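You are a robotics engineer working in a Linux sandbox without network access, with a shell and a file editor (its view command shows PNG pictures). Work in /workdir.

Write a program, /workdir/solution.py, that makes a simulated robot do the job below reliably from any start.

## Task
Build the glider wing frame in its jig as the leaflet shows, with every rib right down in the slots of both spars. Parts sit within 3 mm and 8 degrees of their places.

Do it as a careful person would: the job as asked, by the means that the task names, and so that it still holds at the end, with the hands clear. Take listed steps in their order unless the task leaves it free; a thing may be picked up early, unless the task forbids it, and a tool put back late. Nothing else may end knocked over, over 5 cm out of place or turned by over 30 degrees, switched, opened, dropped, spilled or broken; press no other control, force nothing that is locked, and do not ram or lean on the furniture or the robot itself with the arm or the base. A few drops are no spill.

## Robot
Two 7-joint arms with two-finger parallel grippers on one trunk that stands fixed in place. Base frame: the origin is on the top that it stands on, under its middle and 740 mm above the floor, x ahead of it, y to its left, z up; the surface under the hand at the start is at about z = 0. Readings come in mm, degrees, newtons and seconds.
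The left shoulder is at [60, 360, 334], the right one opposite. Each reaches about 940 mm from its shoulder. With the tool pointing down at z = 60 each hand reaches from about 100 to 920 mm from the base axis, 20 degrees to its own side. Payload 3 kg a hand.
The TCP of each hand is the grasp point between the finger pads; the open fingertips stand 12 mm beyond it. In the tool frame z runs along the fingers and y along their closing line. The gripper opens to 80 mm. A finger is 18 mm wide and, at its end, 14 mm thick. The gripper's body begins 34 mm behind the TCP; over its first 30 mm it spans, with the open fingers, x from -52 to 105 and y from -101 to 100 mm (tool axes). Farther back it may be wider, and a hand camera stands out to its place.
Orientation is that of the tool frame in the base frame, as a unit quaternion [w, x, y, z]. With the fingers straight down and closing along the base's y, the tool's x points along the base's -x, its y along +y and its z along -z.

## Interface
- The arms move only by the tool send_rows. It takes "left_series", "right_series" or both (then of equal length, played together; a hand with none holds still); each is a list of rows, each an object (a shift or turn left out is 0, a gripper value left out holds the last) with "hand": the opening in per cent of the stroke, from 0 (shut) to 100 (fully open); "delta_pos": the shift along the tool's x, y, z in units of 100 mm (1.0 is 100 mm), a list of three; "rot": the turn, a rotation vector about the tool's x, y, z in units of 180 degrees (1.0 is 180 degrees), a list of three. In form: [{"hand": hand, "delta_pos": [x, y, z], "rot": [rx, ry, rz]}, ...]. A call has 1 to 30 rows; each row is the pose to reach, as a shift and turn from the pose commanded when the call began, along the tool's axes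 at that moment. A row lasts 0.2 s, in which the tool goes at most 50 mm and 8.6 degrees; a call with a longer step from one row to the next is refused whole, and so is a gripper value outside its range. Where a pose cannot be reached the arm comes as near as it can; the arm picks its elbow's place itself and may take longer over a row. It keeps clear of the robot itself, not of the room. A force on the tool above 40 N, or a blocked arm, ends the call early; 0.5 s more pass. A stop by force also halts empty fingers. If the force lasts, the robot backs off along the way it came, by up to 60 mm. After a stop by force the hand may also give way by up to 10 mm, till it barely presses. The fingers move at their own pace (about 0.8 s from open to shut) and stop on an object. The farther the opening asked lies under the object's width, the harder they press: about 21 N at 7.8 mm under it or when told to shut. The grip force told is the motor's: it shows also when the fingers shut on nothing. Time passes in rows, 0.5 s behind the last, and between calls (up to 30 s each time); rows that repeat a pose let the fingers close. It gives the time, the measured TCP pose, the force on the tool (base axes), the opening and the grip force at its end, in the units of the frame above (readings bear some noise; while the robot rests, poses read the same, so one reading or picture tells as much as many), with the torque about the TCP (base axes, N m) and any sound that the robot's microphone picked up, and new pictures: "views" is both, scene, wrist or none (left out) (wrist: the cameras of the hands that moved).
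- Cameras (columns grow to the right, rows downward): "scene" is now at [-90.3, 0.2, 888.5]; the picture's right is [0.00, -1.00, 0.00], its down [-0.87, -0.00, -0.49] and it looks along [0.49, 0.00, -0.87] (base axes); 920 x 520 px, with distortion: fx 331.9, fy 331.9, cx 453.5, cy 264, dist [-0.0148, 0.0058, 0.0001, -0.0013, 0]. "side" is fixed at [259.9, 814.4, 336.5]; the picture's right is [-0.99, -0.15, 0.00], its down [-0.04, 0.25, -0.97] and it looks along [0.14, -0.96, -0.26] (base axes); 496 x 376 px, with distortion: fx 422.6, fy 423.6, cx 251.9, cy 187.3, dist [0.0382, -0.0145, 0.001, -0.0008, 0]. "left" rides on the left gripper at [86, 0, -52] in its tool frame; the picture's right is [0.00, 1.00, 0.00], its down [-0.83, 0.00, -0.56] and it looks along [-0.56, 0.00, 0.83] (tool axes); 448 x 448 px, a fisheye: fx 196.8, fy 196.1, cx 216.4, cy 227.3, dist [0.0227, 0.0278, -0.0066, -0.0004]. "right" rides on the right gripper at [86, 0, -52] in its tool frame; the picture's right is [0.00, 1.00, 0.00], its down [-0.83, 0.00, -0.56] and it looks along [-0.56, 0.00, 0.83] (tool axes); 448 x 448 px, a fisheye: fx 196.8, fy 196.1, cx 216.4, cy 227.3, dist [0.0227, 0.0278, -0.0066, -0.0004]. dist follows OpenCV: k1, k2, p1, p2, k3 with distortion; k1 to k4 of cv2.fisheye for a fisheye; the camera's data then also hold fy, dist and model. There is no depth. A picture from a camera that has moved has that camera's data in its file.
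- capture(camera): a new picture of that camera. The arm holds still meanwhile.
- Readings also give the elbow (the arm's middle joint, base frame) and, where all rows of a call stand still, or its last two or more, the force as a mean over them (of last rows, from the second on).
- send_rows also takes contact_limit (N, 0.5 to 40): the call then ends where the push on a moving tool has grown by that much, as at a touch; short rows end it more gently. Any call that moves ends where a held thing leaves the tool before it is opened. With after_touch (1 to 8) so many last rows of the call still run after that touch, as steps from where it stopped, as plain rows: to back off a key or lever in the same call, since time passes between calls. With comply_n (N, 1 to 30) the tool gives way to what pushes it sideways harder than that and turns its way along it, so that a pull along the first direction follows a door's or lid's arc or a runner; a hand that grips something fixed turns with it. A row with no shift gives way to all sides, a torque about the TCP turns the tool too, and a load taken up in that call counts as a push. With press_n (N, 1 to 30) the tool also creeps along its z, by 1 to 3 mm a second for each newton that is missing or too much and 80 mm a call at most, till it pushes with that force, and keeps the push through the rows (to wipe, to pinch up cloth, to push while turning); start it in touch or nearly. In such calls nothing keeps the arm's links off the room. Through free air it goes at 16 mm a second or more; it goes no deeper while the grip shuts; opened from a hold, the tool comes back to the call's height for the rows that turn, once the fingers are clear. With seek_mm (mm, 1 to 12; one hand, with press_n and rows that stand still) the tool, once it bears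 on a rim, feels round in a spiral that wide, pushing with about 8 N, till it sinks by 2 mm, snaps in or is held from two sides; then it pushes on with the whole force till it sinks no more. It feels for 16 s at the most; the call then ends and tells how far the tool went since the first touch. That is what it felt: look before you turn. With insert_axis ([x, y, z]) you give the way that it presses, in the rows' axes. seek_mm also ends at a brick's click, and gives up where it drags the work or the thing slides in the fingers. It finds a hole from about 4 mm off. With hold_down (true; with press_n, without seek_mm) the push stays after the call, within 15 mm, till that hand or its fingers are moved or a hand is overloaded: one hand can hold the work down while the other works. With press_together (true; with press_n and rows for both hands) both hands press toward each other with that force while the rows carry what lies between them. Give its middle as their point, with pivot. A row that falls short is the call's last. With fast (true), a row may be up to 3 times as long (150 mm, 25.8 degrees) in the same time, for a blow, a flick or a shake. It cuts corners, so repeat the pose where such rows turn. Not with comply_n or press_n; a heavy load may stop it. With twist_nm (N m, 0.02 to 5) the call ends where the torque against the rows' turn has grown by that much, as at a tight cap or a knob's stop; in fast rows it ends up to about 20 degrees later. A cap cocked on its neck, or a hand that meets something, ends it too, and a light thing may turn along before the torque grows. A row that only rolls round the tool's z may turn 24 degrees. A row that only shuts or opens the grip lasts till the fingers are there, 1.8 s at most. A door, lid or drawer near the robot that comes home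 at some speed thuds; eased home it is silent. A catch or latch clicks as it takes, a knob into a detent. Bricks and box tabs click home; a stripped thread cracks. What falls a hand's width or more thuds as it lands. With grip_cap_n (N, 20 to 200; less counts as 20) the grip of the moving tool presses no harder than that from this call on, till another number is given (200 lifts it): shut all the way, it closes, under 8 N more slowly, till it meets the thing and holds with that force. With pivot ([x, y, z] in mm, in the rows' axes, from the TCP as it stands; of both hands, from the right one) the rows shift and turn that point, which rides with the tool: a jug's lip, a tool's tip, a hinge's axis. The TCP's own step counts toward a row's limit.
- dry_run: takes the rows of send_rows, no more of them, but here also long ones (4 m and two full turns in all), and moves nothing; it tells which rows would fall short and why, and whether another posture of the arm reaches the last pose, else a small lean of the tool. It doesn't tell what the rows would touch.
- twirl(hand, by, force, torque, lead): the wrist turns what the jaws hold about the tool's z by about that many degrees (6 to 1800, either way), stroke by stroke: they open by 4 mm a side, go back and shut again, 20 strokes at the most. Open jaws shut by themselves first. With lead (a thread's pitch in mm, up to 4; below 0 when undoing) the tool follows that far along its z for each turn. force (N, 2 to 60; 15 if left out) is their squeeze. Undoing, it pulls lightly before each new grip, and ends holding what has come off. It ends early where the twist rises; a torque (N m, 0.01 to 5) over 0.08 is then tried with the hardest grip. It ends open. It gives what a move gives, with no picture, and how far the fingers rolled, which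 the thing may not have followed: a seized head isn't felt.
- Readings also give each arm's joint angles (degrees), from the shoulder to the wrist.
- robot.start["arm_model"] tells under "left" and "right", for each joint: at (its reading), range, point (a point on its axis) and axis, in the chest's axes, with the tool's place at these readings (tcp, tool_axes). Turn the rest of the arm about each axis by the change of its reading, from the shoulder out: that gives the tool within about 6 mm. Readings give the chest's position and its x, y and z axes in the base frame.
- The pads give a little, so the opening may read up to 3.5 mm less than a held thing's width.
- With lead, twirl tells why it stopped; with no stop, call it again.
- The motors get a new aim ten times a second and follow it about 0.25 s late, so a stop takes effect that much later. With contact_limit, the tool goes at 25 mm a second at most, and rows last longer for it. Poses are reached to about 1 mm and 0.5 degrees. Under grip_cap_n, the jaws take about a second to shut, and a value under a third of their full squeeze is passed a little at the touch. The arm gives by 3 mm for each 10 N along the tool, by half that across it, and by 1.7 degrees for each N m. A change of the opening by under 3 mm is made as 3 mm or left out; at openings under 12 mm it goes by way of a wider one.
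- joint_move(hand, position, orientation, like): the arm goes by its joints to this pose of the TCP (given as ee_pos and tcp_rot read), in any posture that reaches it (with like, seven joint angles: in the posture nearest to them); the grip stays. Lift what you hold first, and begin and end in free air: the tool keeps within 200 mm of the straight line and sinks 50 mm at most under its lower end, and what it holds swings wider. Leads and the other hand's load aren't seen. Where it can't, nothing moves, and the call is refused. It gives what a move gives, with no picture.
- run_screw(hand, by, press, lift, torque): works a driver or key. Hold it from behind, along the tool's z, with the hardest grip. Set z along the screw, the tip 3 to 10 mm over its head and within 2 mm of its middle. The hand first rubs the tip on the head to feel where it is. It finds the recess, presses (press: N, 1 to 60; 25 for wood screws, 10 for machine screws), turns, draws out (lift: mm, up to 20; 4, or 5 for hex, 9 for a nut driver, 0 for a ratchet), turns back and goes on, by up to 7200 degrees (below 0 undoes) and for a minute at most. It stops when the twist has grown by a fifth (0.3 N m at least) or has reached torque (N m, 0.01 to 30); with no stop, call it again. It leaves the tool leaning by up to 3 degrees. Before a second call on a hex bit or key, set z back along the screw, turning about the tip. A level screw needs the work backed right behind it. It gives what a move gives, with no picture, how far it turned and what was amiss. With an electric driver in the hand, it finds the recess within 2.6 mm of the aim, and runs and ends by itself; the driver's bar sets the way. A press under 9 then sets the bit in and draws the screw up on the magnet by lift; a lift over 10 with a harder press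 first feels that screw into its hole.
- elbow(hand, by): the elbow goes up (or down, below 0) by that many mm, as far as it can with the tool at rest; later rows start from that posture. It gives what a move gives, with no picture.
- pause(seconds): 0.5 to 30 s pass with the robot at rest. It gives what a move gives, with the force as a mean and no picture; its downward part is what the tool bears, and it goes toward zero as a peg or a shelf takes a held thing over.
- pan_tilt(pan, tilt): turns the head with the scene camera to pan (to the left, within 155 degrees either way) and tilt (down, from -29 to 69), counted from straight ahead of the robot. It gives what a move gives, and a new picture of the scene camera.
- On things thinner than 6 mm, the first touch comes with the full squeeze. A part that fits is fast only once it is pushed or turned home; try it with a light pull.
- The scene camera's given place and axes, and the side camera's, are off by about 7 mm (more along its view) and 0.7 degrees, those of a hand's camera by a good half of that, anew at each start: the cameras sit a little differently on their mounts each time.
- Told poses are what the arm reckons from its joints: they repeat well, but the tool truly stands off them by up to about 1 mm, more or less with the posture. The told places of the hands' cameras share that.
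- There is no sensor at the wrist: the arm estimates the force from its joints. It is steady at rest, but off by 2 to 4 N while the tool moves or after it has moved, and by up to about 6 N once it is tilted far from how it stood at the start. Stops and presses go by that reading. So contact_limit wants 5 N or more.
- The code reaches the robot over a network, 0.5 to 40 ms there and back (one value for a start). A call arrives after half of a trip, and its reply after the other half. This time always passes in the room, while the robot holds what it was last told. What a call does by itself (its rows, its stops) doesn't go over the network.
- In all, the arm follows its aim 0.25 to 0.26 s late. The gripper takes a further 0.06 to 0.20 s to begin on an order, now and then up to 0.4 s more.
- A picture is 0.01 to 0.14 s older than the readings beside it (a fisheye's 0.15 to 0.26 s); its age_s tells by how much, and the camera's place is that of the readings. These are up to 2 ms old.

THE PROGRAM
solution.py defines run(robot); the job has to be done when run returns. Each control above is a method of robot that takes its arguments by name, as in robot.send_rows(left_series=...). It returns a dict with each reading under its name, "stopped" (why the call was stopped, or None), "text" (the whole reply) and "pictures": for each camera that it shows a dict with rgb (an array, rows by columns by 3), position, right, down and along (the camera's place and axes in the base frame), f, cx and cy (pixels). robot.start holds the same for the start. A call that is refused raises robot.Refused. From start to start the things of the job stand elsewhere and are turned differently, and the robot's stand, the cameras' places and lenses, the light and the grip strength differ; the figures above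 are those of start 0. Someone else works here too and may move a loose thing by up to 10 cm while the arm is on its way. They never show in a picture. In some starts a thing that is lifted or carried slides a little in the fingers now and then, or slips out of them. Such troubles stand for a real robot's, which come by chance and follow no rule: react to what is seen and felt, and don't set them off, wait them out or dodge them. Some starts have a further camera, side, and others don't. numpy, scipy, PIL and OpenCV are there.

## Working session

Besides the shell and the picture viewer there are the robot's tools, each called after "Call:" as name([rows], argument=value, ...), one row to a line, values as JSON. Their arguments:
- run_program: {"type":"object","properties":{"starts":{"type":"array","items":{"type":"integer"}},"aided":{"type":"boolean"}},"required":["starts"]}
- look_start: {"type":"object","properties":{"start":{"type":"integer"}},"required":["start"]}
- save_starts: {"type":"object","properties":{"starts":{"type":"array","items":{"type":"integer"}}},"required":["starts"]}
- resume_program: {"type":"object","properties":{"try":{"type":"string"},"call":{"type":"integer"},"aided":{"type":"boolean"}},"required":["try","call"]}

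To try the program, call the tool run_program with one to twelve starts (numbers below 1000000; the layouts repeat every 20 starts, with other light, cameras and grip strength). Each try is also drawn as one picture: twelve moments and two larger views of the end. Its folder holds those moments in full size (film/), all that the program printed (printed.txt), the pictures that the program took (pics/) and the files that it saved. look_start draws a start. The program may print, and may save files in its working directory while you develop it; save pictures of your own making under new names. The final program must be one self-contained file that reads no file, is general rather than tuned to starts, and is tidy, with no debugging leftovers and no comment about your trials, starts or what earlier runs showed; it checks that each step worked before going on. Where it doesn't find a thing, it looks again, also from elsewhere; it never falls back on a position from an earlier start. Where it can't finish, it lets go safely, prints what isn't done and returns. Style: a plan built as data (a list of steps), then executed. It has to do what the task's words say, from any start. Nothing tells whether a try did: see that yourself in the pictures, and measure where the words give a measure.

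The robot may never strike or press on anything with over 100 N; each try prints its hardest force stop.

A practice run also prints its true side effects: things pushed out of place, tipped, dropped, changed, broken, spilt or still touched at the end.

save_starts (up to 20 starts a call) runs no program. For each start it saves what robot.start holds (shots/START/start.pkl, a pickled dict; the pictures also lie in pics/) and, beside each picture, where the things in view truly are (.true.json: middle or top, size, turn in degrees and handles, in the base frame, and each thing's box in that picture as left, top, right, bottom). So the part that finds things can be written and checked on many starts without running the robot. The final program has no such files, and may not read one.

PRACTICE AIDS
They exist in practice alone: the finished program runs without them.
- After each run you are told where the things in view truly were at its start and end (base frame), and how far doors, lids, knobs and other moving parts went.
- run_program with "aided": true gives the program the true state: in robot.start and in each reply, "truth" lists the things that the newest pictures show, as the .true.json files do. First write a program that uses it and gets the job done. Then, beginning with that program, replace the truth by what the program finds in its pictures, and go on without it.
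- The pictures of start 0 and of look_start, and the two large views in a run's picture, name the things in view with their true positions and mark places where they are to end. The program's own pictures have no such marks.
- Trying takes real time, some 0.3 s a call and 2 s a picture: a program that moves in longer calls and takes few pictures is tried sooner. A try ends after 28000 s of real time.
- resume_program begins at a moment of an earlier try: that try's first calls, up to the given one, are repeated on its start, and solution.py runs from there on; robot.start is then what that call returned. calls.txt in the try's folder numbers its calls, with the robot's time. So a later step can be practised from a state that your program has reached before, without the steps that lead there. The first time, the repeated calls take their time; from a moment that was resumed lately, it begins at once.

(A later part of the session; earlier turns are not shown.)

```bash
cd /workdir && ls src && wc -l src/* && cat src/d_arm.py
```

```text
a_geometry.py
b_vision.py
c_kit.py
d_arm.py
e_bench.py
f_plan.py
  203 src/a_geometry.py
  347 src/b_vision.py
  212 src/c_kit.py
  175 src/d_arm.py
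  742 src/e_bench.py
   54 src/f_plan.py
 1733 total
# ---------------------------------------------------------------- the arms

HAND_POINTS = Shape(
    Prism([(-102, -100), (102, -100), (102, -48), (98, -39), (88, -33.5), (-88, -33.5), (-98, -39), (-102, -48)], -26, 26, ACROSS),
    Prism([(26, -100), (108, -85), (108, -45), (72, -45)], -15, 15),
    box(-54, -26, -16, 16, -84, -42),
    Prism([(50 * np.cos(a), 50 * np.sin(a)) for a in np.radians(range(0, 360, 45))], -260, -100, Pose(R=turn(X, 90))),
    spacing=12).points
WRIST_RADIUS = 60
HANDS_APART = 160
ROWS_TO_STOP = 3
FINGER_POINTS = Shape(Prism([(0, 12), (0, -34), (26, -34), (26, -28), (14, -5), (14, 12)], -9, 9, ACROSS), spacing=3).points


def finger_points(opening):
    one = FINGER_POINTS + Y * opening / 2
    return np.r_[one, one * (1, -1, 1)]


def hand_cover(gap):
    """Palm and fingers as they hide things from the hand's camera, a little generous."""
    sections = [(11, gap / 2 - 0.3, gap / 2 + 17, -10, 13.5), (12, gap / 2 + 1, gap / 2 + 28, -36, -9)]
    fingers = [box(-half, half, *sorted((s * inner, s * outer)), z0, z1) for half, inner, outer, z0, z1 in sections for s in (-1, 1)]
    return Shape(*fingers, box(-30, 26, -104, 104, -110, -31), spacing=100)


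def attitude(yaw=0, pitch=0, roll=0):
    """The tool pointing down, then turned and leant. Unturned, it has its camera on the robot's side."""
    return turn(Z, yaw) @ turn(Y, pitch) @ turn(X, roll) @ turn(Y, 180)


def heading(tool):
    return float(np.degrees(np.arctan2(-tool.R[0, 1], tool.R[1, 1])))


class Trouble(Exception):
    """Something did not go as planned."""


class Arm:
    """One arm: its readings, the pose it was last sent to, its camera and what it holds."""

    def __init__(self, robot, side):
        self.robot, self.side = robot, side
        self.sign = 1 if side == 'left' else -1
        self.shoulder, self.bias = np.array([60, 360 * self.sign, 334]), np.zeros(3)
        self.read(robot.start)
        self.aim = self.pose
        self.mount = self.pose.inv() * View(robot.start['pictures'][side]).pose
        self.kind = self.held = self.dropped = None

    def read(self, reply):
        w, *xyz = reply[f'{self.side}_tcp_rot']
        self.pose = Pose(reply[f'{self.side}_ee_pos'] + self.bias, Rotation.from_quat([*xyz, w]).as_matrix())
        self.push = reply[f'{self.side}_force'][2]
        self.gap = reply[f'{self.side}_finger_gap']
        self.joints = list(reply[f'{self.side}_joint angles'])
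        self.elbow_out = self.sign * (reply[f'{self.side}_elbow'][1] - self.shoulder[1])

    def correct(self, shift):
        """Shifts all readings, so that both arms agree on where things are."""
        self.bias, self.pose, self.aim = self.bias + shift, self.pose.shifted(shift), self.aim.shifted(shift)

    def twist(self, tool):
        """About the last joint's angle in this pose."""
        x, y, _ = tool.p - self.shoulder
        return (self.sign * (heading(tool) - np.degrees(np.arctan2(y, x))) + 225) % 360 - 225

    def wrist(self, tool):
        """About where the forearm ends in this pose: the middle of the wrist's hinge, and its two ends."""
        flange, axis = tool((0, 0, -207)), tool.R[:, 2]
        elbow = (self.shoulder + flange) / 2 + (0, -60 * self.sign, 400)
        hinge = unit(np.cross(axis, elbow - flange))
        return flange + 88 * np.cross(hinge, axis) + np.outer((0, -80, 80), hinge)

    def strain(self, tool):
        """By how many mm or degrees the pose lies outside the arm's easy reach.

        Within that, the upper arm hardly leans back and the wrist stays on the shoulder's side of the tool.
        """
        wrist, twist = self.wrist(tool)[0], self.twist(tool)
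        reach = wrist - self.shoulder
        span = np.linalg.norm(reach)
        back = np.degrees(np.arcsin(reach[2] / span) + np.arccos(np.clip((span**2 - 47600) / (653 * span), -1, 1))) - 75
        flip = np.degrees(np.arccos(dot(*unit(tool.inv()([wrist, self.shoulder])[:, :2]))))
        return max(0, 235 - span, span - 690, back - 14, flip - 100, twist - 115, -195 - twist)

    def send(self, poses, opening=None, **options):
        """Sends the tool through the poses, one to a row, and returns the last reply."""
        hand, way = {} if opening is None else {'hand': opening / 0.8}, [self.aim] + poses
        for first in range(0, len(poses), 30):
            some = poses[first:first + 30]
            rows = [{'delta_pos': (step[:3] / 100).tolist(), 'rot': (step[3:] / 180).tolist(), **hand} for step in map(self.aim.to, some)]
            reply = self.robot.send_rows(**{f'{self.side}_series': rows}, **options)
            self.read(reply)
            self.aim = self.pose if reply['stopped'] else some[-1]
            if reply['stopped']:
                break
        if self.kind and self.gap < 2:
            row = np.argmin([self.pose.off(pose)[0] for pose in way])
            self.dropped, self.kind = (self.kind, way[max(row - ROWS_TO_STOP, 0)] * self.held), None
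            raise Trouble(f'the {self.dropped[0].name} has slipped out of the fingers')
        return reply

    def move(self, *goals, pace=45, opening=None, **options):
        """Moves through free air by way of the goals, and checks that the hand has arrived."""
        stopped = self.send(path(self.aim, goals, pace, 8), opening, **options)['stopped']
        if stopped or (self.aim.off(self.pose) > (4, 3)).any():
            self.aim = self.pose
            raise Trouble(f'the {self.side} hand did not arrive ({stopped or "out of reach"})')
        self.aim = self.aim.nudged(0.4 * self.aim.to(self.pose))

    def cruise(self, goals, pace, opening):
        """Moves a long way in stages, between which it keeps the elbow from swinging out."""
        poses = path(self.aim, goals, 0.9 * pace, 7.2)
        while poses:
            swing, lift, roll = self.joints[:3]
            if self.flipped() or self.elbow_out > 22 or (abs(roll) > 35 and lift < 20) or (swing > 32 and lift < 5):
                self.unwind(20 if lift > 5 else 0)
            swing = abs(self.joints[0])
            count = int(np.clip(min((45 - self.elbow_out) / max(6, 0.4 * swing), (80 - swing) / 6), 3, 12))
            self.move(*poses[:count], pace=pace, opening=opening)
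            poses = poses[count:]

    def flipped(self):
        """Whether the forearm has rolled over, so that the wrist has to bend backward, where it soon meets its stop."""
        return abs(self.joints[4]) > 110 and self.joints[5] < 5

    def unwind(self, lean):
        """Turns the upper arm, with the tool at rest, so that the elbow leans this far to the left when the arm reaches out.

        A forearm that has rolled over is rolled back. Where the arm finds no way to do so, it stays as it is.
        """
        swing, lift, roll, elbow, forearm, bend, last = self.joints
        wanted, wrist = lean * self.sign, [0, -bend, self.twist(self.aim)] if self.flipped() else [forearm, bend, last]
        if self.flipped() or abs(roll - wanted) > 10:
            x, y, z, w = Rotation.from_matrix(self.aim.R).as_quat().tolist()
            with contextlib.suppress(self.robot.Refused):
                self.read(self.robot.joint_move(hand=self.side, position=(self.aim.p - self.bias).tolist(), orientation=[w, x, y, z],
                                                like=[swing + roll - wanted, lift, wanted, elbow, *wrist]))

    def grip(self, opening):
        self.send([self.aim] * 4, opening)

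    def let_go(self, opening, away):
        self.kind = None
        self.grip(opening)
        self.move(self.aim.shifted(2 * unit(away)), self.aim.shifted(away), pace=15)

    def look(self):
        view = View(self.send([self.aim] * 2, views='wrist')['pictures'][self.side])
        view.pose, view.covers = self.pose * self.mount, [(hand_cover(self.gap), self.pose)]
        return view

    def press(self, home, goal, force):
        """Sinks straight toward home, till goal mm above it or till it pushes with the force.

        Under a push the arm gives outward from its shoulder, so the aim leans against that.
        Takes the push off again and returns the height reached.
        """
        rows, ease = (2, 0.5) if self.kind else (4, 2.0)
        free, drift, outward = self.push, np.zeros(3), unit((home.p - self.shoulder) * (1, 1, 0))
        asked = height = self.pose.p[2] - home.p[2]
        while height > goal + 0.7 and asked > goal - 12 and self.push - free < force:
            asked -= np.clip(min(height - goal, 0.3 * (force + 2 - self.push + free)), 1.2, 3)
            drift = (drift - 0.5 * (self.pose.p - home.p) * (1, 1, 0)).clip(-1, 1)
            step = self.aim.to(home.shifted(drift - 0.12 * max(self.push - free, 0) * outward + asked * Z))
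            stopped = self.send([self.aim.nudged(step * (n + 1) / rows) for n in range(rows)])['stopped']
            height = min(height, self.pose.p[2] - home.p[2])
            if stopped:
                break
        self.send(between(self.aim, Pose(self.pose.p + ease * Z, self.aim.R), 3, 8))
        return height
```

```bash
cd /workdir && cat src/e_bench.py
```

```text
# ---------------------------------------------------------------- finding, taking and fitting parts

HEAD_TURNS = [(0, 0), (18, -4), (-18, -4), (0, -12)]
LOOSE_SEARCH = [(0, 0), (0, 1.5), (0, -1.5), (-1.5, 0), (1.5, 0), (0, 3), (0, -3)]
RIB_STARTED = 6.8   # no higher than this over its seat, a rib is in the main spar's slot
RIB_HALFWAY = 11.2  # no higher than this, it is either astride the spar or on the slot's floor
RIB_CAUGHT = 18.0   # no higher than this, it grips the spar, and to lift it would lift the frame
RIB_SEARCH = [(0, 3.5), (0, -3.5), (6, 0), (-6, 0), (0, 3.5)]
MEETING = np.array([380, 0, 145])   # where the hands pass a part from one to the other
SPARE_PLACES = [Pose((x, side * y, z), turn(Z, yaw))
                for x, y, z in ((95, 223, -BOARD_HEIGHT), (345, 300, -BOARD_HEIGHT), (345, 260, -BOARD_HEIGHT), (345, 340, -BOARD_HEIGHT),
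                                (290, 300, -BOARD_HEIGHT), (110, 2, 0), (-40, 2, 0))
                for side in (1, -1) for yaw in (0, 180, 90, -90, 45, -45)]
DRAGS = np.array([way * np.array(shift) for shift in ((0, 25, 0), (60, 0, 0), (100, 0, 0), (0, 60, 0), (140, 0, 0)) for way in (1, -1)])


@dataclass
class Grasp:
    """How to take a part."""
    tool: Pose
    held: Pose              # the part's pose in the tool
    opening: float          # the fingers' gap when open
    width: float            # their gap when shut on the part
    play: float = 1.5       # by how much it may be wider than that
    shortfall: float = 3    # how far short of its pose the tool may stop

    @property
    def up(self):
        return unit(Z - self.tool.R[2, 1] * self.tool.R[:, 1])

    @property
    def ready(self):
        return self.tool.shifted(45 * self.up)


class Bench:
    """What is known of the bench, and the skills for working at it."""

    def __init__(self, robot):
        self.robot = robot
        self.arms = self.left, self.right = Arm(robot, 'left'), Arm(robot, 'right')
        self.head_error = Pose()
        self.jig = self.leaflet = None
        self.loose = {kind: [] for kind in KINDS}
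        self.seated = []
        self.astray = False     # whether the part in work, the first loose one of its kind, may lie anyhow
        self.tried = []         # poses of the tool in which it did not get that part
        self.origin = Pose()    # where that part was last lifted
        self.last_arm = self.left

    # -- what stands where

    def fitted(self):
        """The parts already in their seats, as bodies."""
        return [(kind.shape, self.jig * seat) for kind, seat in self.seated]

    def fixed(self):
        return [(JIG_SHAPE, self.jig), (LEAFLET_SHAPE, self.leaflet)] + self.fitted()

    def lookalikes(self):
        """What has the colours of loose parts but is none."""
        return [(JIG_RIM, self.jig), (LEAFLET_SHAPE, self.leaflet)] + self.fitted()

    def is_seated(self, seat):
        return any(seat is other for _, other in self.seated)

    def missing(self, kind):
        return kind.count - sum(other is kind for other, _ in self.seated)

    def mislay(self, kind, pose):
        """Notes that the part in work has come to lie somewhere about this pose."""
        self.loose[kind].insert(0, kind.upright(pose))
        self.astray = True

    def bodies(self, without=None):
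        """All that can hide a part or be knocked, but for the loose part with the pose without."""
        loose = [(kind.shape, pose) for kind, poses in self.loose.items() for pose in poses[:self.missing(kind)] if pose is not without]
        return self.fixed() + [(RAILS, self.jig)] + loose

    def room(self, arm, tool, points, bodies):
        """How far these points of the tool stay from everything, up to 20 mm; less where the pose strains the arm."""
        wrist, points = clearance(arm.wrist(tool), [(LEAFLET_SHAPE, self.leaflet)]) - WRIST_RADIUS, tool(points)
        hands = np.linalg.norm((tool.p - self.parking(self.other(arm)).p)[:2]) - HANDS_APART
        return min(clearance(points, bodies + [(KEEP_OUT, self.jig)]), points[:, 2].min(), wrist, hands, 20 - 10 * arm.strain(tool))

    # -- moving about

    def arms_for(self, kind, pose):
        """Both arms, first the one that is better placed for the part."""
        return self.arms[::-1] if self.jig.inv()(pose(kind.middle))[1] < -150 else self.arms

    def other(self, arm):
        return self.left if arm is self.right else self.right

    def alone(self, arm):
        """The arm, once the other one is out of its way."""
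        self.park(self.other(arm))
        return arm

    def travel(self, arm, goal, opening=None):
        """Takes the hand to the goal by the first of several ways that keeps clear, else by the clearest."""
        def ways():
            yield [goal]
            for height in (120, 300) if arm.kind else (120,):
                first, last = (pose.shifted(max(0, height - pose.p[2]) * Z) for pose in (start, goal))
                yield [first, last, goal]
                enter, leave = (pose.shifted((175 - self.jig.inv()(pose.p)[0]) * self.jig.R @ X) for pose in (first, last))
                halfway = Pose((enter.p + leave.p) / 2, attitude())
                halfway.R = attitude(arm.sign * ((arm.twist(start) + arm.twist(goal)) / 2 - arm.twist(halfway)))
                yield [first, enter, halfway, leave, last, goal]

        start, bodies = arm.aim, self.bodies()
        points = np.r_[HAND_POINTS, finger_points(max(arm.gap, opening or 0))[::5]]
        if arm.kind:
            points = np.r_[points, arm.held(arm.kind.shape.points[::3])]
        enough = min(self.room(arm, pose, points, bodies) for pose in (start, goal)) - 1
        best = (-np.inf, None)
        for way in ways():
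            room = min(self.room(arm, pose, points, bodies) for pose in path(start, way, 25, 15))
            best = max(best, (room, way), key=lambda option: option[0])
            if room >= enough:
                break
        arm.cruise(best[1], 32 if arm.kind else 48, opening)

    def parking(self, arm):
        return self.jig * Pose((265, 340 * arm.sign, 250), attitude())

    def park(self, *arms):
        for arm in arms:
            if arm.aim.off(self.parking(arm))[0] > 10:
                self.travel(arm, self.parking(arm))
            arm.unwind(20)

    def draw_back(self):
        """Takes both hands from where they began, first toward the robot and then to the sides."""
        for arm in self.arms:
            arm.move(arm.aim.shifted((min(0, 500 - arm.aim.p[0]), 0, 20)), self.parking(arm), opening=22)

    # -- the head's camera

    def head_views(self, first=0):
        """Pictures from the head, each time turned another way."""
        middle = self.jig((150, 0, 0)) if self.jig else 400 * X
        for pan, tilt in HEAD_TURNS[first:] + HEAD_TURNS[:first]:
            reply = self.robot.pan_tilt(pan=float(np.degrees(np.arctan2(middle[1], middle[0] + 90)) + pan), tilt=62 + tilt)
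            view = View(reply['pictures']['scene'])
            view.pose = view.pose * self.head_error
            yield view

    def spot_jig(self):
        """A view from the head that shows the jig, and the jig's pose in it."""
        for view in self.head_views():
            for _, rough in sweep([view], GREEN, JIG_PATTERN, [], (450, 0), 400, 3, np.arange(-90, 90, 1.5), (BOARD_HEIGHT,))[:2]:
                pose, share = fit_lines(JIG_LINES, rough, [view], [], (5, 5, 0, 0, 0, 2), np.zeros(6), (3, 2))
                if share > 0.45:
                    return view, pose
        raise Trouble('the jig is not to be seen')

    def find_jig(self):
        self.jig = self.spot_jig()[1]

    def find_leaflet(self):
        for view in self.head_views():
            for score, pose in sweep([view], INK, LEAFLET_PATTERN, [(JIG_SHAPE, self.jig)], (550, 0), 300, 2, range(-45, 46))[:1]:
                if score > 0.45:
                    self.leaflet = pose
                    return
        raise Trouble('the leaflet is not to be seen')

    def calibrate_head(self):
        """Corrects the head's camera till it sees the jig where the hands' cameras do."""
        view, seen = self.spot_jig()
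        told, view.pose = view.pose, self.jig * seen.inv() * view.pose
        fit_lines(JIG_LINES, self.jig, [view], [], np.zeros(6), (7, 7, 10, 0.5, 0.5, 0.5), (2, 2))
        self.head_error = self.head_error * told.inv() * view.pose

    def take_stock(self, attempt=0):
        """Lists for each kind the places where such a part is seen, the likeliest first.

        Later attempts look with the head turned another way, and with the hands' cameras.
        """
        views = [next(self.head_views(attempt % len(HEAD_TURNS)))]
        if attempt > 1:
            views += [self.left.look(), self.right.look()]
        masks, middle = self.lookalikes() if attempt else self.fixed(), self.jig((170, 0, 0))
        for kind in filter(self.missing, KINDS):
            yaws, lifts = np.arange(-90, 90 if kind.reversible else 270, 1.5), (0 if kind is SADDLE else 8,)
            peaks = [peak for view in views for peak in sweep([view], kind.paint, kind.pattern, masks, middle, 430, 3, yaws, lifts)]
            self.loose[kind] = []
            for score, pose in sorted(peaks, key=lambda peak: -peak[0]):
                taken = [(kind.shape, other) for other in self.loose[kind]] + [(KEEP_OUT, self.jig)]
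                on_bench = abs(self.jig.inv()(pose(kind.shape.points))[:, 0] - 180).max() < 380
                if score > 0.3 and on_bench and clearance(pose([kind.middle]), taken) > 10:
                    self.loose[kind].append(pose if abs(pose.yaw) <= 90 else kind.turned(pose, 180))

    # -- the hands' cameras

    def feel_board(self, side):
        """Touches a bare spot of the jig's board with a hand's fingertips: this fixes the height of that arm's readings."""
        arm = getattr(self, side)
        for x in (90, 30, 125):
            height = self.touch_down(arm, self.jig * Pose((x, 0, 12), attitude()), 0)
            arm.move(arm.aim.shifted(45 * Z), pace=15)
            if abs(height) < 2.5:
                return arm.correct(-height * Z)
        raise Trouble(f"the {side} hand does not feel the jig's board")

    def calibrate(self, side):
        """Shows the jig's lines to a hand's camera from several sides: this fixes both the camera and the jig."""
        arm = getattr(self, side)
        for height in (90, 125):
            views, tools = [], []
            for yaw, pitch in ((-55, 25), (0, 14), (90, 28), (90, -15)):
                R = attitude(-arm.sign * yaw, pitch)
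                self.travel(arm, self.jig * Pose((45, 0, height) + turn(Z, -arm.sign * yaw) @ (pitch + 20, 0, 0), R))
                views.append(arm.look())
                tools.append(arm.pose)
            yaws = self.jig.yaw + np.arange(-4, 4.1, 0.5)
            for _, rough in sweep(views, GREEN, JIG_PATTERN, [], self.jig.p, 50, 1.5, yaws, (BOARD_HEIGHT,))[:1]:
                pose, _ = fit_lines(JIG_LINES, rough, views, [], (10, 10, 2, 0, 0, 2), (4, 4, 4, 0.5, 0.5, 0.5), (12, 6, 3, 2))
                shares = [fit_lines(JIG_LINES, pose, [view], [], np.zeros(6), (9, 9, 9, 2, 2, 2), (4, 2, 2))[1] for view in views]
                if min(shares) > 0.7:
                    pose, arm.mount = hand_eye(tools, [pose.inv() * view.pose for view in views], rough, arm.mount)
                    if arm is self.left:
                        self.jig = pose
                    arm.correct(self.jig.p - pose.p)
                    self.park(arm)
                    return
        raise Trouble(f"the {side} hand's camera does not make out the jig's lines")

    def viewpoint(self, arm, kind, pose, views=()):
        """A pose of the tool from which its camera sees the whole part, from above and from one side: another side than in the views."""
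        points, bodies, cover = np.r_[HAND_POINTS, finger_points(arm.gap)[::5]], self.bodies(), hand_cover(arm.gap)
        part, options = pose(kind.shape.points[::7]), []
        for yaw, pitch, bearing, height in itertools.product(range(0, 360, 45), (0, 14), range(0, 360, 45), (140, 175)):
            R = attitude(pose.yaw + yaw, pitch)
            tool = Pose(pose(kind.middle + 75 * turn(Z, bearing) @ Y) + height * Z - R @ arm.mount.p, R)
            camera = tool * arm.mount
            seen = (unit(part - camera.p) @ camera.R[:, 2] > 0.55) & ~hidden(part, camera.p, [(cover, tool)])
            cost = 30 * (1 - seen.mean()) + 0.03 * (height - 140) + 4 * min(bearing % 180, -bearing % 180) / 45
            cost += sum(8 * (1 - ramp(abs((camera.p - view.pose.p) @ pose.R @ Y), 0, 100)) for view in views)
            cost += 0.01 * abs(arm.twist(tool)) + 0.005 * np.linalg.norm(tool.p - self.jig((100, 0, 0)))
            options.append((self.room(arm, tool, points, bodies) - cost, tool))
        merit, tool = max(options, key=lambda option: option[0])
        if merit < 0:
            raise Trouble(f'there is no room to look at the {kind.name}')
        return tool

    def match(self, kind, pose, views, others):
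        """Fits an upright part that stands within a few mm of the pose. Returns its pose and how well it fits."""
        yaw = 600 / kind.length
        for spans, blur in (((8, 5, 7, 0, 0, yaw), 1.5), ((3, 1.5, 2.5, 0, 0, yaw / 3), 1), ((12, 0, 0, 0, 0, 0), 1)):
            pose = align(kind.painted, kind.paint, pose, views, others + [(kind.shape, pose)], spans, blur)
        return refine(kind.shape, pose, views, others, (2, 2, 2, 0.5, 0.2, 2))

    def look_at(self, kind, pose, views=()):
        """A view of the upright part in this pose, from another side than the views."""
        arm = self.alone(self.arms_for(kind, pose)[0])
        self.travel(arm, self.viewpoint(arm, kind, pose, views), kind.openings[0])
        return arm.look()

    def recognise(self, kind, near, others):
        """The pose of a part that stands upright within a hand's width or so of the pose near, or None.

        One view leaves the depth in doubt, so of fits that are about as good, that at the expected height counts.
        """
        for _ in range(3):
            view, yaws = self.look_at(kind, near), np.arange(0, 180 if kind.reversible else 360, 1.0)
            peaks = [peak for lift in (0, 8) for _, peak in
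                     sweep([view], kind.paint, kind.pattern, self.lookalikes(), near(kind.middle), 170, 2, yaws, (lift,))[:2]]
            turns = (0, 90) if kind is SADDLE else (0,) if kind.reversible else (0, 180)
            fits = [self.match(kind, kind.turned(start, yaw), [view], others) for start in [near] + peaks for yaw in turns]
            pose, share = max((fit for fit in fits if fit[0].p[2] < BOARD_HEIGHT + 4), default=(near, 0),
                              key=lambda fit: fit[1] - 0.01 * abs(fit[0].p[2] - near.p[2]))
            if share < 0.5:
                return None
            if kind.apart(pose, near) < 40:
                return pose
            near = pose

    def locate(self, kind, near, others):
< truncated lines 282-469 >
...   def put_aside(self, arm, seat=None):
        """Sets the held part down, as upright as the hand allows, in a free place from which it can be taken to the seat."""
        def resting(pitch):
            part = Pose(R=attitude(0, pitch)) * arm.held
            return part.shifted(-part(kind.middle) * (1, 1, 0) - part(kind.shape.points)[:, 2].min() * Z)

        def free(place):
            points = place(kind.shape.points[::3])
            around = [body for body in others if body[0] is not JIG_SHAPE] + [(KEEP_OUT, self.jig)]
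            return (clearance(points + Z, others) > 0 and clearance(points, around) > 12
                    and self.room(arm, place * arm.held.inv(), HAND_POINTS, others) > 5)

        def handy(place):
            upright = kind.upright(place, place(kind.shape.points)[:, 2].min())
            grasps = (self.plan_grasp(taker, kind, upright, others, seat, 0.7) for taker in self.arms)
            return kind.apart(place, self.origin) > 20 and any(grasps)

        kind, others = arm.kind, self.bodies()
        rests = [part for part in map(resting, range(-30, 46)) if (part * arm.held.inv())(HAND_POINTS)[:, 2].min() > 6]
        rest = min(rests, key=lambda part: part(kind.middle)[2] - 40 * part.R[2, 2], default=resting(0))
        places = list(filter(free, (self.jig * spare * rest for spare in SPARE_PLACES)))
        if not places:
            raise Trouble(f'there is no room to set the {kind.name} down')
        place = next(filter(handy, places), places[0])
        self.touch_down(arm, place * arm.held.inv())
        self.mislay(kind, place)
        arm.let_go(min(arm.gap + 16, 80), 45 * Z)

    def get_rid(self, arm):
        """Puts the held part aside or, failing that, straight down where the hand is."""
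        try:
            self.put_aside(arm)
        except Trouble:
            if not arm.kind:
                raise
            lowest = arm.aim(np.r_[arm.held(arm.kind.shape.points), finger_points(arm.gap)])[:, 2].min()
            arm.send(between(arm.aim, arm.aim.shifted(-lowest * Z), 3, 8), contact_limit=8)
            self.mislay(arm.kind, arm.pose * arm.held)
            arm.let_go(min(arm.gap + 16, 80), 45 * Z)

    def drag(self, kind, pose, others):
        """Slides a part that cannot be gripped, under the closed fingertips, to where it can."""
        frame, points = kind.upright(pose), pose(kind.shape.points)
        middle = points[np.abs(kind.shape.points[:, 0] - kind.middle[0]) < 20]
        top = middle[middle[:, 2] > middle[:, 2].max() - 2].mean(0)
        for shift in DRAGS @ frame.R.T:
            options = []
            for arm, yaw, pitch, aside in itertools.product(self.arms, range(0, 360, 90), (0, -10, -20, -28, 20), (0, 6, -6)):
                tool = Pose(top + aside * frame.R @ Y, attitude(frame.yaw + yaw, pitch)) * Pose((9 * np.sign(pitch), 0, -12))
                ends = (tool, tool.shifted(shift))
                fingers = min(clearance(at.shifted(2 * Z)(finger_points(0)), others) for at in ends)
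                if fingers > 1.5 and self.untried(ends[1]):
                    hand = min(self.room(arm, at, HAND_POINTS, others) for at in ends)
                    options.append((min(hand, 10) - 0.05 * abs(pitch) - 0.2 * abs(aside) - 0.005 * abs(arm.twist(tool)), arm, tool))
            merit, arm, tool = max(options, key=lambda option: option[0], default=(0, None, None))
            if merit > 2 and clearance(points + shift + 3 * Z, others) > 0 and self.improvise(kind, pose.shifted(shift), others):
                self.tried.append(tool.shifted(shift))
                pressed = tool.shifted((self.touch_down(self.alone(arm), tool, 0) - 1.5) * Z)
                arm.send(path(arm.aim, [pressed, pressed.shifted(shift)], 5, 8), contact_limit=20)
                self.loose[kind][0] = pose.shifted((arm.pose.p - tool.p) * (1, 1, 0))
                return arm.move(arm.aim.shifted(5 * Z), arm.aim.shifted(45 * Z), pace=15)
        self.tried = []
        raise Trouble(f'there is no room to take the {kind.name}')

    # -- fitting a part

    def level(self, arm, beside):
        """Rests the held rib on top of both spars, beside its slots. That undoes a swing in the fingers and tells its height there."""
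        rest = self.jig * beside * Pose((9, 0, 19.4), turn(Y, 5.5))
        home = rest * arm.held.inv()
        arm.held = home.shifted(self.touch_down(arm, home, force=18) * Z).inv() * rest
        arm.move(arm.aim.shifted(20 * Z), pace=10)

    def line_up(self, arm, seat, height, slack):
        """Holds the part this high over its seat and measures both in one picture. slack: how far it may have moved in the fingers.

        Returns the pose in which the tool has the part in its seat.
        """
        kind = arm.kind
        seat = self.jig.inv() * self.seat_for(arm, kind, seat, arm.held)
        over = (self.jig * seat * arm.held.inv()).shifted(height * Z)
        if arm.aim.off(over)[0] > 40:
            self.travel(arm, over.shifted(25 * Z))
        arm.move(over, pace=10, contact_limit=12)
        view, pose = arm.look(), arm.pose * arm.held
        for share, blur, doubt in ((1, 1.5, 0.1), (1 / 3, 1, 0.02)):
            pose = align(kind.shape.lengthwise(), kind.paint, pose, [view], [], np.multiply(slack, share), blur, doubt)
        pose, _ = refine(kind.shape, pose, [view], self.fitted(), np.maximum(np.multiply(slack, 0.12), (0, 0.4, 0.3, 0.5, 0.2, 0.3)))
        arm.held = arm.pose.inv() * pose
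        return self.jig_in(view, self.seated, [(kind.shape, pose)]) * seat * arm.held.inv()

    def try_at(self, arm, home, offset, height, goal, force):
        """Lowers the held part from the height toward goal, at an offset from its seat. Returns the height reached."""
        spot = home.shifted(self.jig.R @ (*offset, 0))
        arm.send(between(arm.aim, spot.shifted(height * Z), 3, 8) + [spot.shifted(height * Z)])
        return arm.press(spot, goal, force)

    def insert(self, arm, seat, clear):
        """Lowers a loosely fitting part from the height clear into its seat. Where it catches, it is lifted and measured anew."""
        for offset in LOOSE_SEARCH:
            home = self.line_up(arm, seat, clear + 8, (9, 0, 8, 0, 12 if arm.kind is SADDLE else 6, 0))
            if self.try_at(arm, home, offset, clear + 2, -5, 11) < clear / 3:
                return
            arm.send(between(arm.aim, arm.aim.shifted((home.p[2] + clear + 15 - arm.aim.p[2]) * Z), 5, 8))
        raise Trouble(f'the {arm.kind.name} does not go into its seat')

    def start_rib(self, arm, seat):
        """Pushes the held rib, nose down, into the main spar's slot.

        Its place along itself is measured beside the station, where the printed line of the same colour is not behind it.
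        """
        beside, nose_down = seat.shifted(12 * np.sign(seat.p[1]) * Y), Pose(R=turn(Y, -4))
        for along in (0, -1.5, 1.5):
            self.level(arm, beside)
            self.line_up(arm, beside * nose_down, 28, (12, 0, 0, 0, 0, 0))
            home = self.line_up(arm, seat * nose_down, 28, (1, 0, 0, 0, 0, 0))
            height = self.try_at(arm, home, (along, 0), 22, RIB_STARTED - 1.3, 22)
            if height < RIB_CAUGHT:
                return self.work_in(arm, Pose((arm.pose.p[0], *home.p[1:]), home.R), height)
            arm.send(between(arm.aim, home.shifted(40 * Z), 5, 8))
        raise Trouble(f'the {arm.kind.name} does not go onto the main spar')

    def work_in(self, arm, home, height):
        """Works a held rib that has caught on the main spar to and fro, along the spar and along itself, till it sinks in."""
        def slid():
            return ((arm.pose.p - home.p) @ self.jig.R)[:2]

        before = np.inf
        for goal in arm.sign * np.array(RIB_SEARCH):
            way, pull, lag = unit(goal), 1.3, 0
            while height > RIB_STARTED and way @ slid() < way @ goal and lag < (6.5 if height < RIB_HALFWAY else 0.5):
                sinking, force = height < before - 0.7, 22 if height < RIB_HALFWAY else 30
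                pull += 0 if sinking else 1.2
                before, height = height, self.try_at(arm, home, slid() if sinking else way * pull, height, RIB_STARTED - 1.3, force)
                lag = 0 if sinking else pull - way @ slid()

    def regrip(self, arm, kind, seat, height):
        """Grips a rib that is still caught this high on the main spar, and works it in once more."""
        held = Pose(kind.grip, attitude(0, 14)).inv()
        home = self.jig * seat * held.inv()
        self.clasp(arm, kind, Grasp(home.shifted(height * Z), held, 24, kind.width))
        self.work_in(arm, home, height)
        arm.let_go(13, 45 * Z)

    def release(self, arm, seat, away):
        """Leaves the held part in its seat."""
        self.seated.append((arm.kind, seat))
        self.last_arm = arm
        arm.let_go(max(13, 1.6 * arm.kind.width), away * Z)

    def lay(self, kind, seat, clear):
        """Fits a spar, the tube or the saddle, which goes home while it is held."""
        if not self.is_seated(seat):
            arm = self.pick(kind, seat)
            self.insert(arm, seat, clear)
            self.release(arm, seat, 50)
        return self.check(self.last_arm, kind, seat)

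    def slot_in(self, kind, seat):
        """Fits a rib, which is started while it is held and then pressed home."""
        if not self.is_seated(seat):
            arm = self.pick(kind, seat)
            self.start_rib(arm, seat)
            self.release(arm, seat, 20)
        self.press_home(self.last_arm, kind, seat, 13)

    def press_home(self, arm, kind, seat, proud):
        """Presses a rib, which stands up to proud mm high, into both spars in turn with one fingertip."""
        outline = kind.shape.points[:, ::2]

        def press(x, above, goal, force):
            under = outline[np.abs(outline[:, 0] - x) < 9]
            tips = self.jig * seat * Pose((x, 5.5, (under[:, 1] + np.tan(np.radians(10)) * (under[:, 0] - x)).max()), attitude(0, 10))
            home = tips.nudged((0, 0, -12, 0, 0, 0))
            over = Pose((*home.p[:2], BOARD_HEIGHT + outline[:, 1].max() + 12 + proud + 8), home.R)
            if arm.aim.off(over)[0] > 100:
                self.travel(arm, over.shifted(20 * Z), 0)
            arm.move(over, pace=25, opening=0)
            arm.send(between(arm.aim, home.shifted((above + 2) * Z), 4, 8), contact_limit=12)
            height = arm.press(home, goal, force)
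            arm.move(over, pace=10)
            return height

        rear = press(REAR_AT, proud, 2.5, 20) if proud > 5 else proud
        main = min(proud, 6)
        for force, front, aside in ((20, -5, 0), (28, 11, 1.5), (32, 3, -1.5)):
            main = press(front, main + 1, -3, force)
            if main > RIB_STARTED:
                break
            rear = press(REAR_AT, rear + 1, -3, force)
            if 4 < rear < 9:
                self.straighten(arm, seat, aside)
                rear = press(REAR_AT, rear + 1, -3, force)
            if max(main, rear) < 1.4:
                break
        arm.move(arm.aim.shifted(30 * Z))
        if not -2 < main < RIB_CAUGHT:
            self.check(arm, kind, seat)
        elif main > RIB_STARTED:
            self.regrip(arm, kind, seat, main)
        if not all(-2 < height < 2.2 for height in (main, rear)):
            raise Trouble(f'the {kind.name} stands {main:.1f} mm high at the main spar and {rear:.1f} mm at the rear one')

    def straighten(self, arm, seat, aside):
        """Closes the fingers on a rib that rests on the rear spar beside its slot. That brings it over the slot, where it is started."""
        tool = self.jig * seat * Pose((REAR_AT, aside, 29), attitude())
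        arm.move(tool.shifted(30 * Z), pace=15, opening=30)
        arm.move(tool, pace=8, contact_limit=12)
        arm.grip(0)
        arm.send(between(arm.aim, tool.shifted(-2.5 * Z), 1, 8))
        arm.let_go(13, 30 * Z)

    def press_ribs(self, ribs):
        """Feels that each rib is still right down, and presses it again."""
        for kind, seat in ribs:
            if not self.is_seated(seat):
                self.slot_in(kind, seat)
        for kind, seat in sorted(ribs, key=lambda rib: rib[1].p[1]):
            self.press_home(self.alone(self.left), kind, seat, 4)

    def check(self, arm, kind, seat):
        """Looks whether a fitted part is in its seat, and returns how far along itself it is off."""
        self.travel(arm, self.viewpoint(arm, kind, self.jig * seat))
        view, rest = arm.look(), [part for part in self.seated if part[1] is not seat]
        jig = self.jig_in(view, rest, [(kind.shape, self.jig * seat)])
        pose, others = jig * seat, [(other.shape, jig * at) for other, at in rest]
        start = align(kind.painted, kind.paint, pose, [view], others + [(kind.shape, pose)], (25 if kind is TUBE else 5, 0, 0, 0, 0, 0))
        seen, share = refine(kind.shape, start, [view], others, (2, 0.7, 0.5, 1, 0.3, 0.3))
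        off = np.abs(pose.to(seen))
        if share < 0.35 or (off > (30 if kind is TUBE else 3, 3, 3, 8, 3, 3)).any():
            self.seated.remove((kind, seat))
            self.mislay(kind, seen)
            raise Trouble(f'the {kind.name} is not in its seat')
        return pose.to(seen)[0]

    def lay_tube(self, kind, seat, clear):
        """Lays the tube in the notches, and slides it along them till it stands out alike at both ends."""
        off, held = self.lay(kind, seat, clear), Pose(kind.grip, attitude()).inv()
        arm = self.last_arm
        tool = self.seat_for(arm, kind, seat, held) * held.inv()
        for _ in range(3):
            if abs(off) < 1.3:
                break
            self.travel(arm, tool.shifted(45 * Z), 13)
            arm.move(tool, pace=10, contact_limit=12)
            arm.grip(0)
            arm.move(tool.shifted(-off * (self.jig * seat).R @ X), pace=2)
            arm.let_go(13, 50 * Z)
            off = self.check(arm, kind, seat)
        if abs(off) > 2:
            raise Trouble(f'the {kind.name} lies {abs(off):.1f} mm off the middle')

    def hands_clear(self):
        """Lifts the hands off the work, sets down what one of them still holds, and parks them."""
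        if not self.leaflet:
            return
        for arm in sorted(self.arms, key=lambda arm: bool(arm.kind)):
            if arm.aim.p[2] < 90 or arm.aim.off(self.other(arm).aim)[0] < 150:
                arm.move(arm.aim.shifted(2 * Z), arm.aim.shifted(-35 * arm.aim.R @ Z), pace=6)
            if arm.kind:
                self.get_rid(arm)
            self.park(arm)

    def recover(self, attempt):
        """Makes ready for another attempt: hands clear and, unless a part is known to be astray, a fresh look at where the parts are."""
        for arm in self.arms:
            if arm.dropped:
                self.mislay(*arm.dropped)
                arm.dropped = None
        self.hands_clear()
        if self.leaflet and not self.astray:
            self.take_stock(attempt)
```

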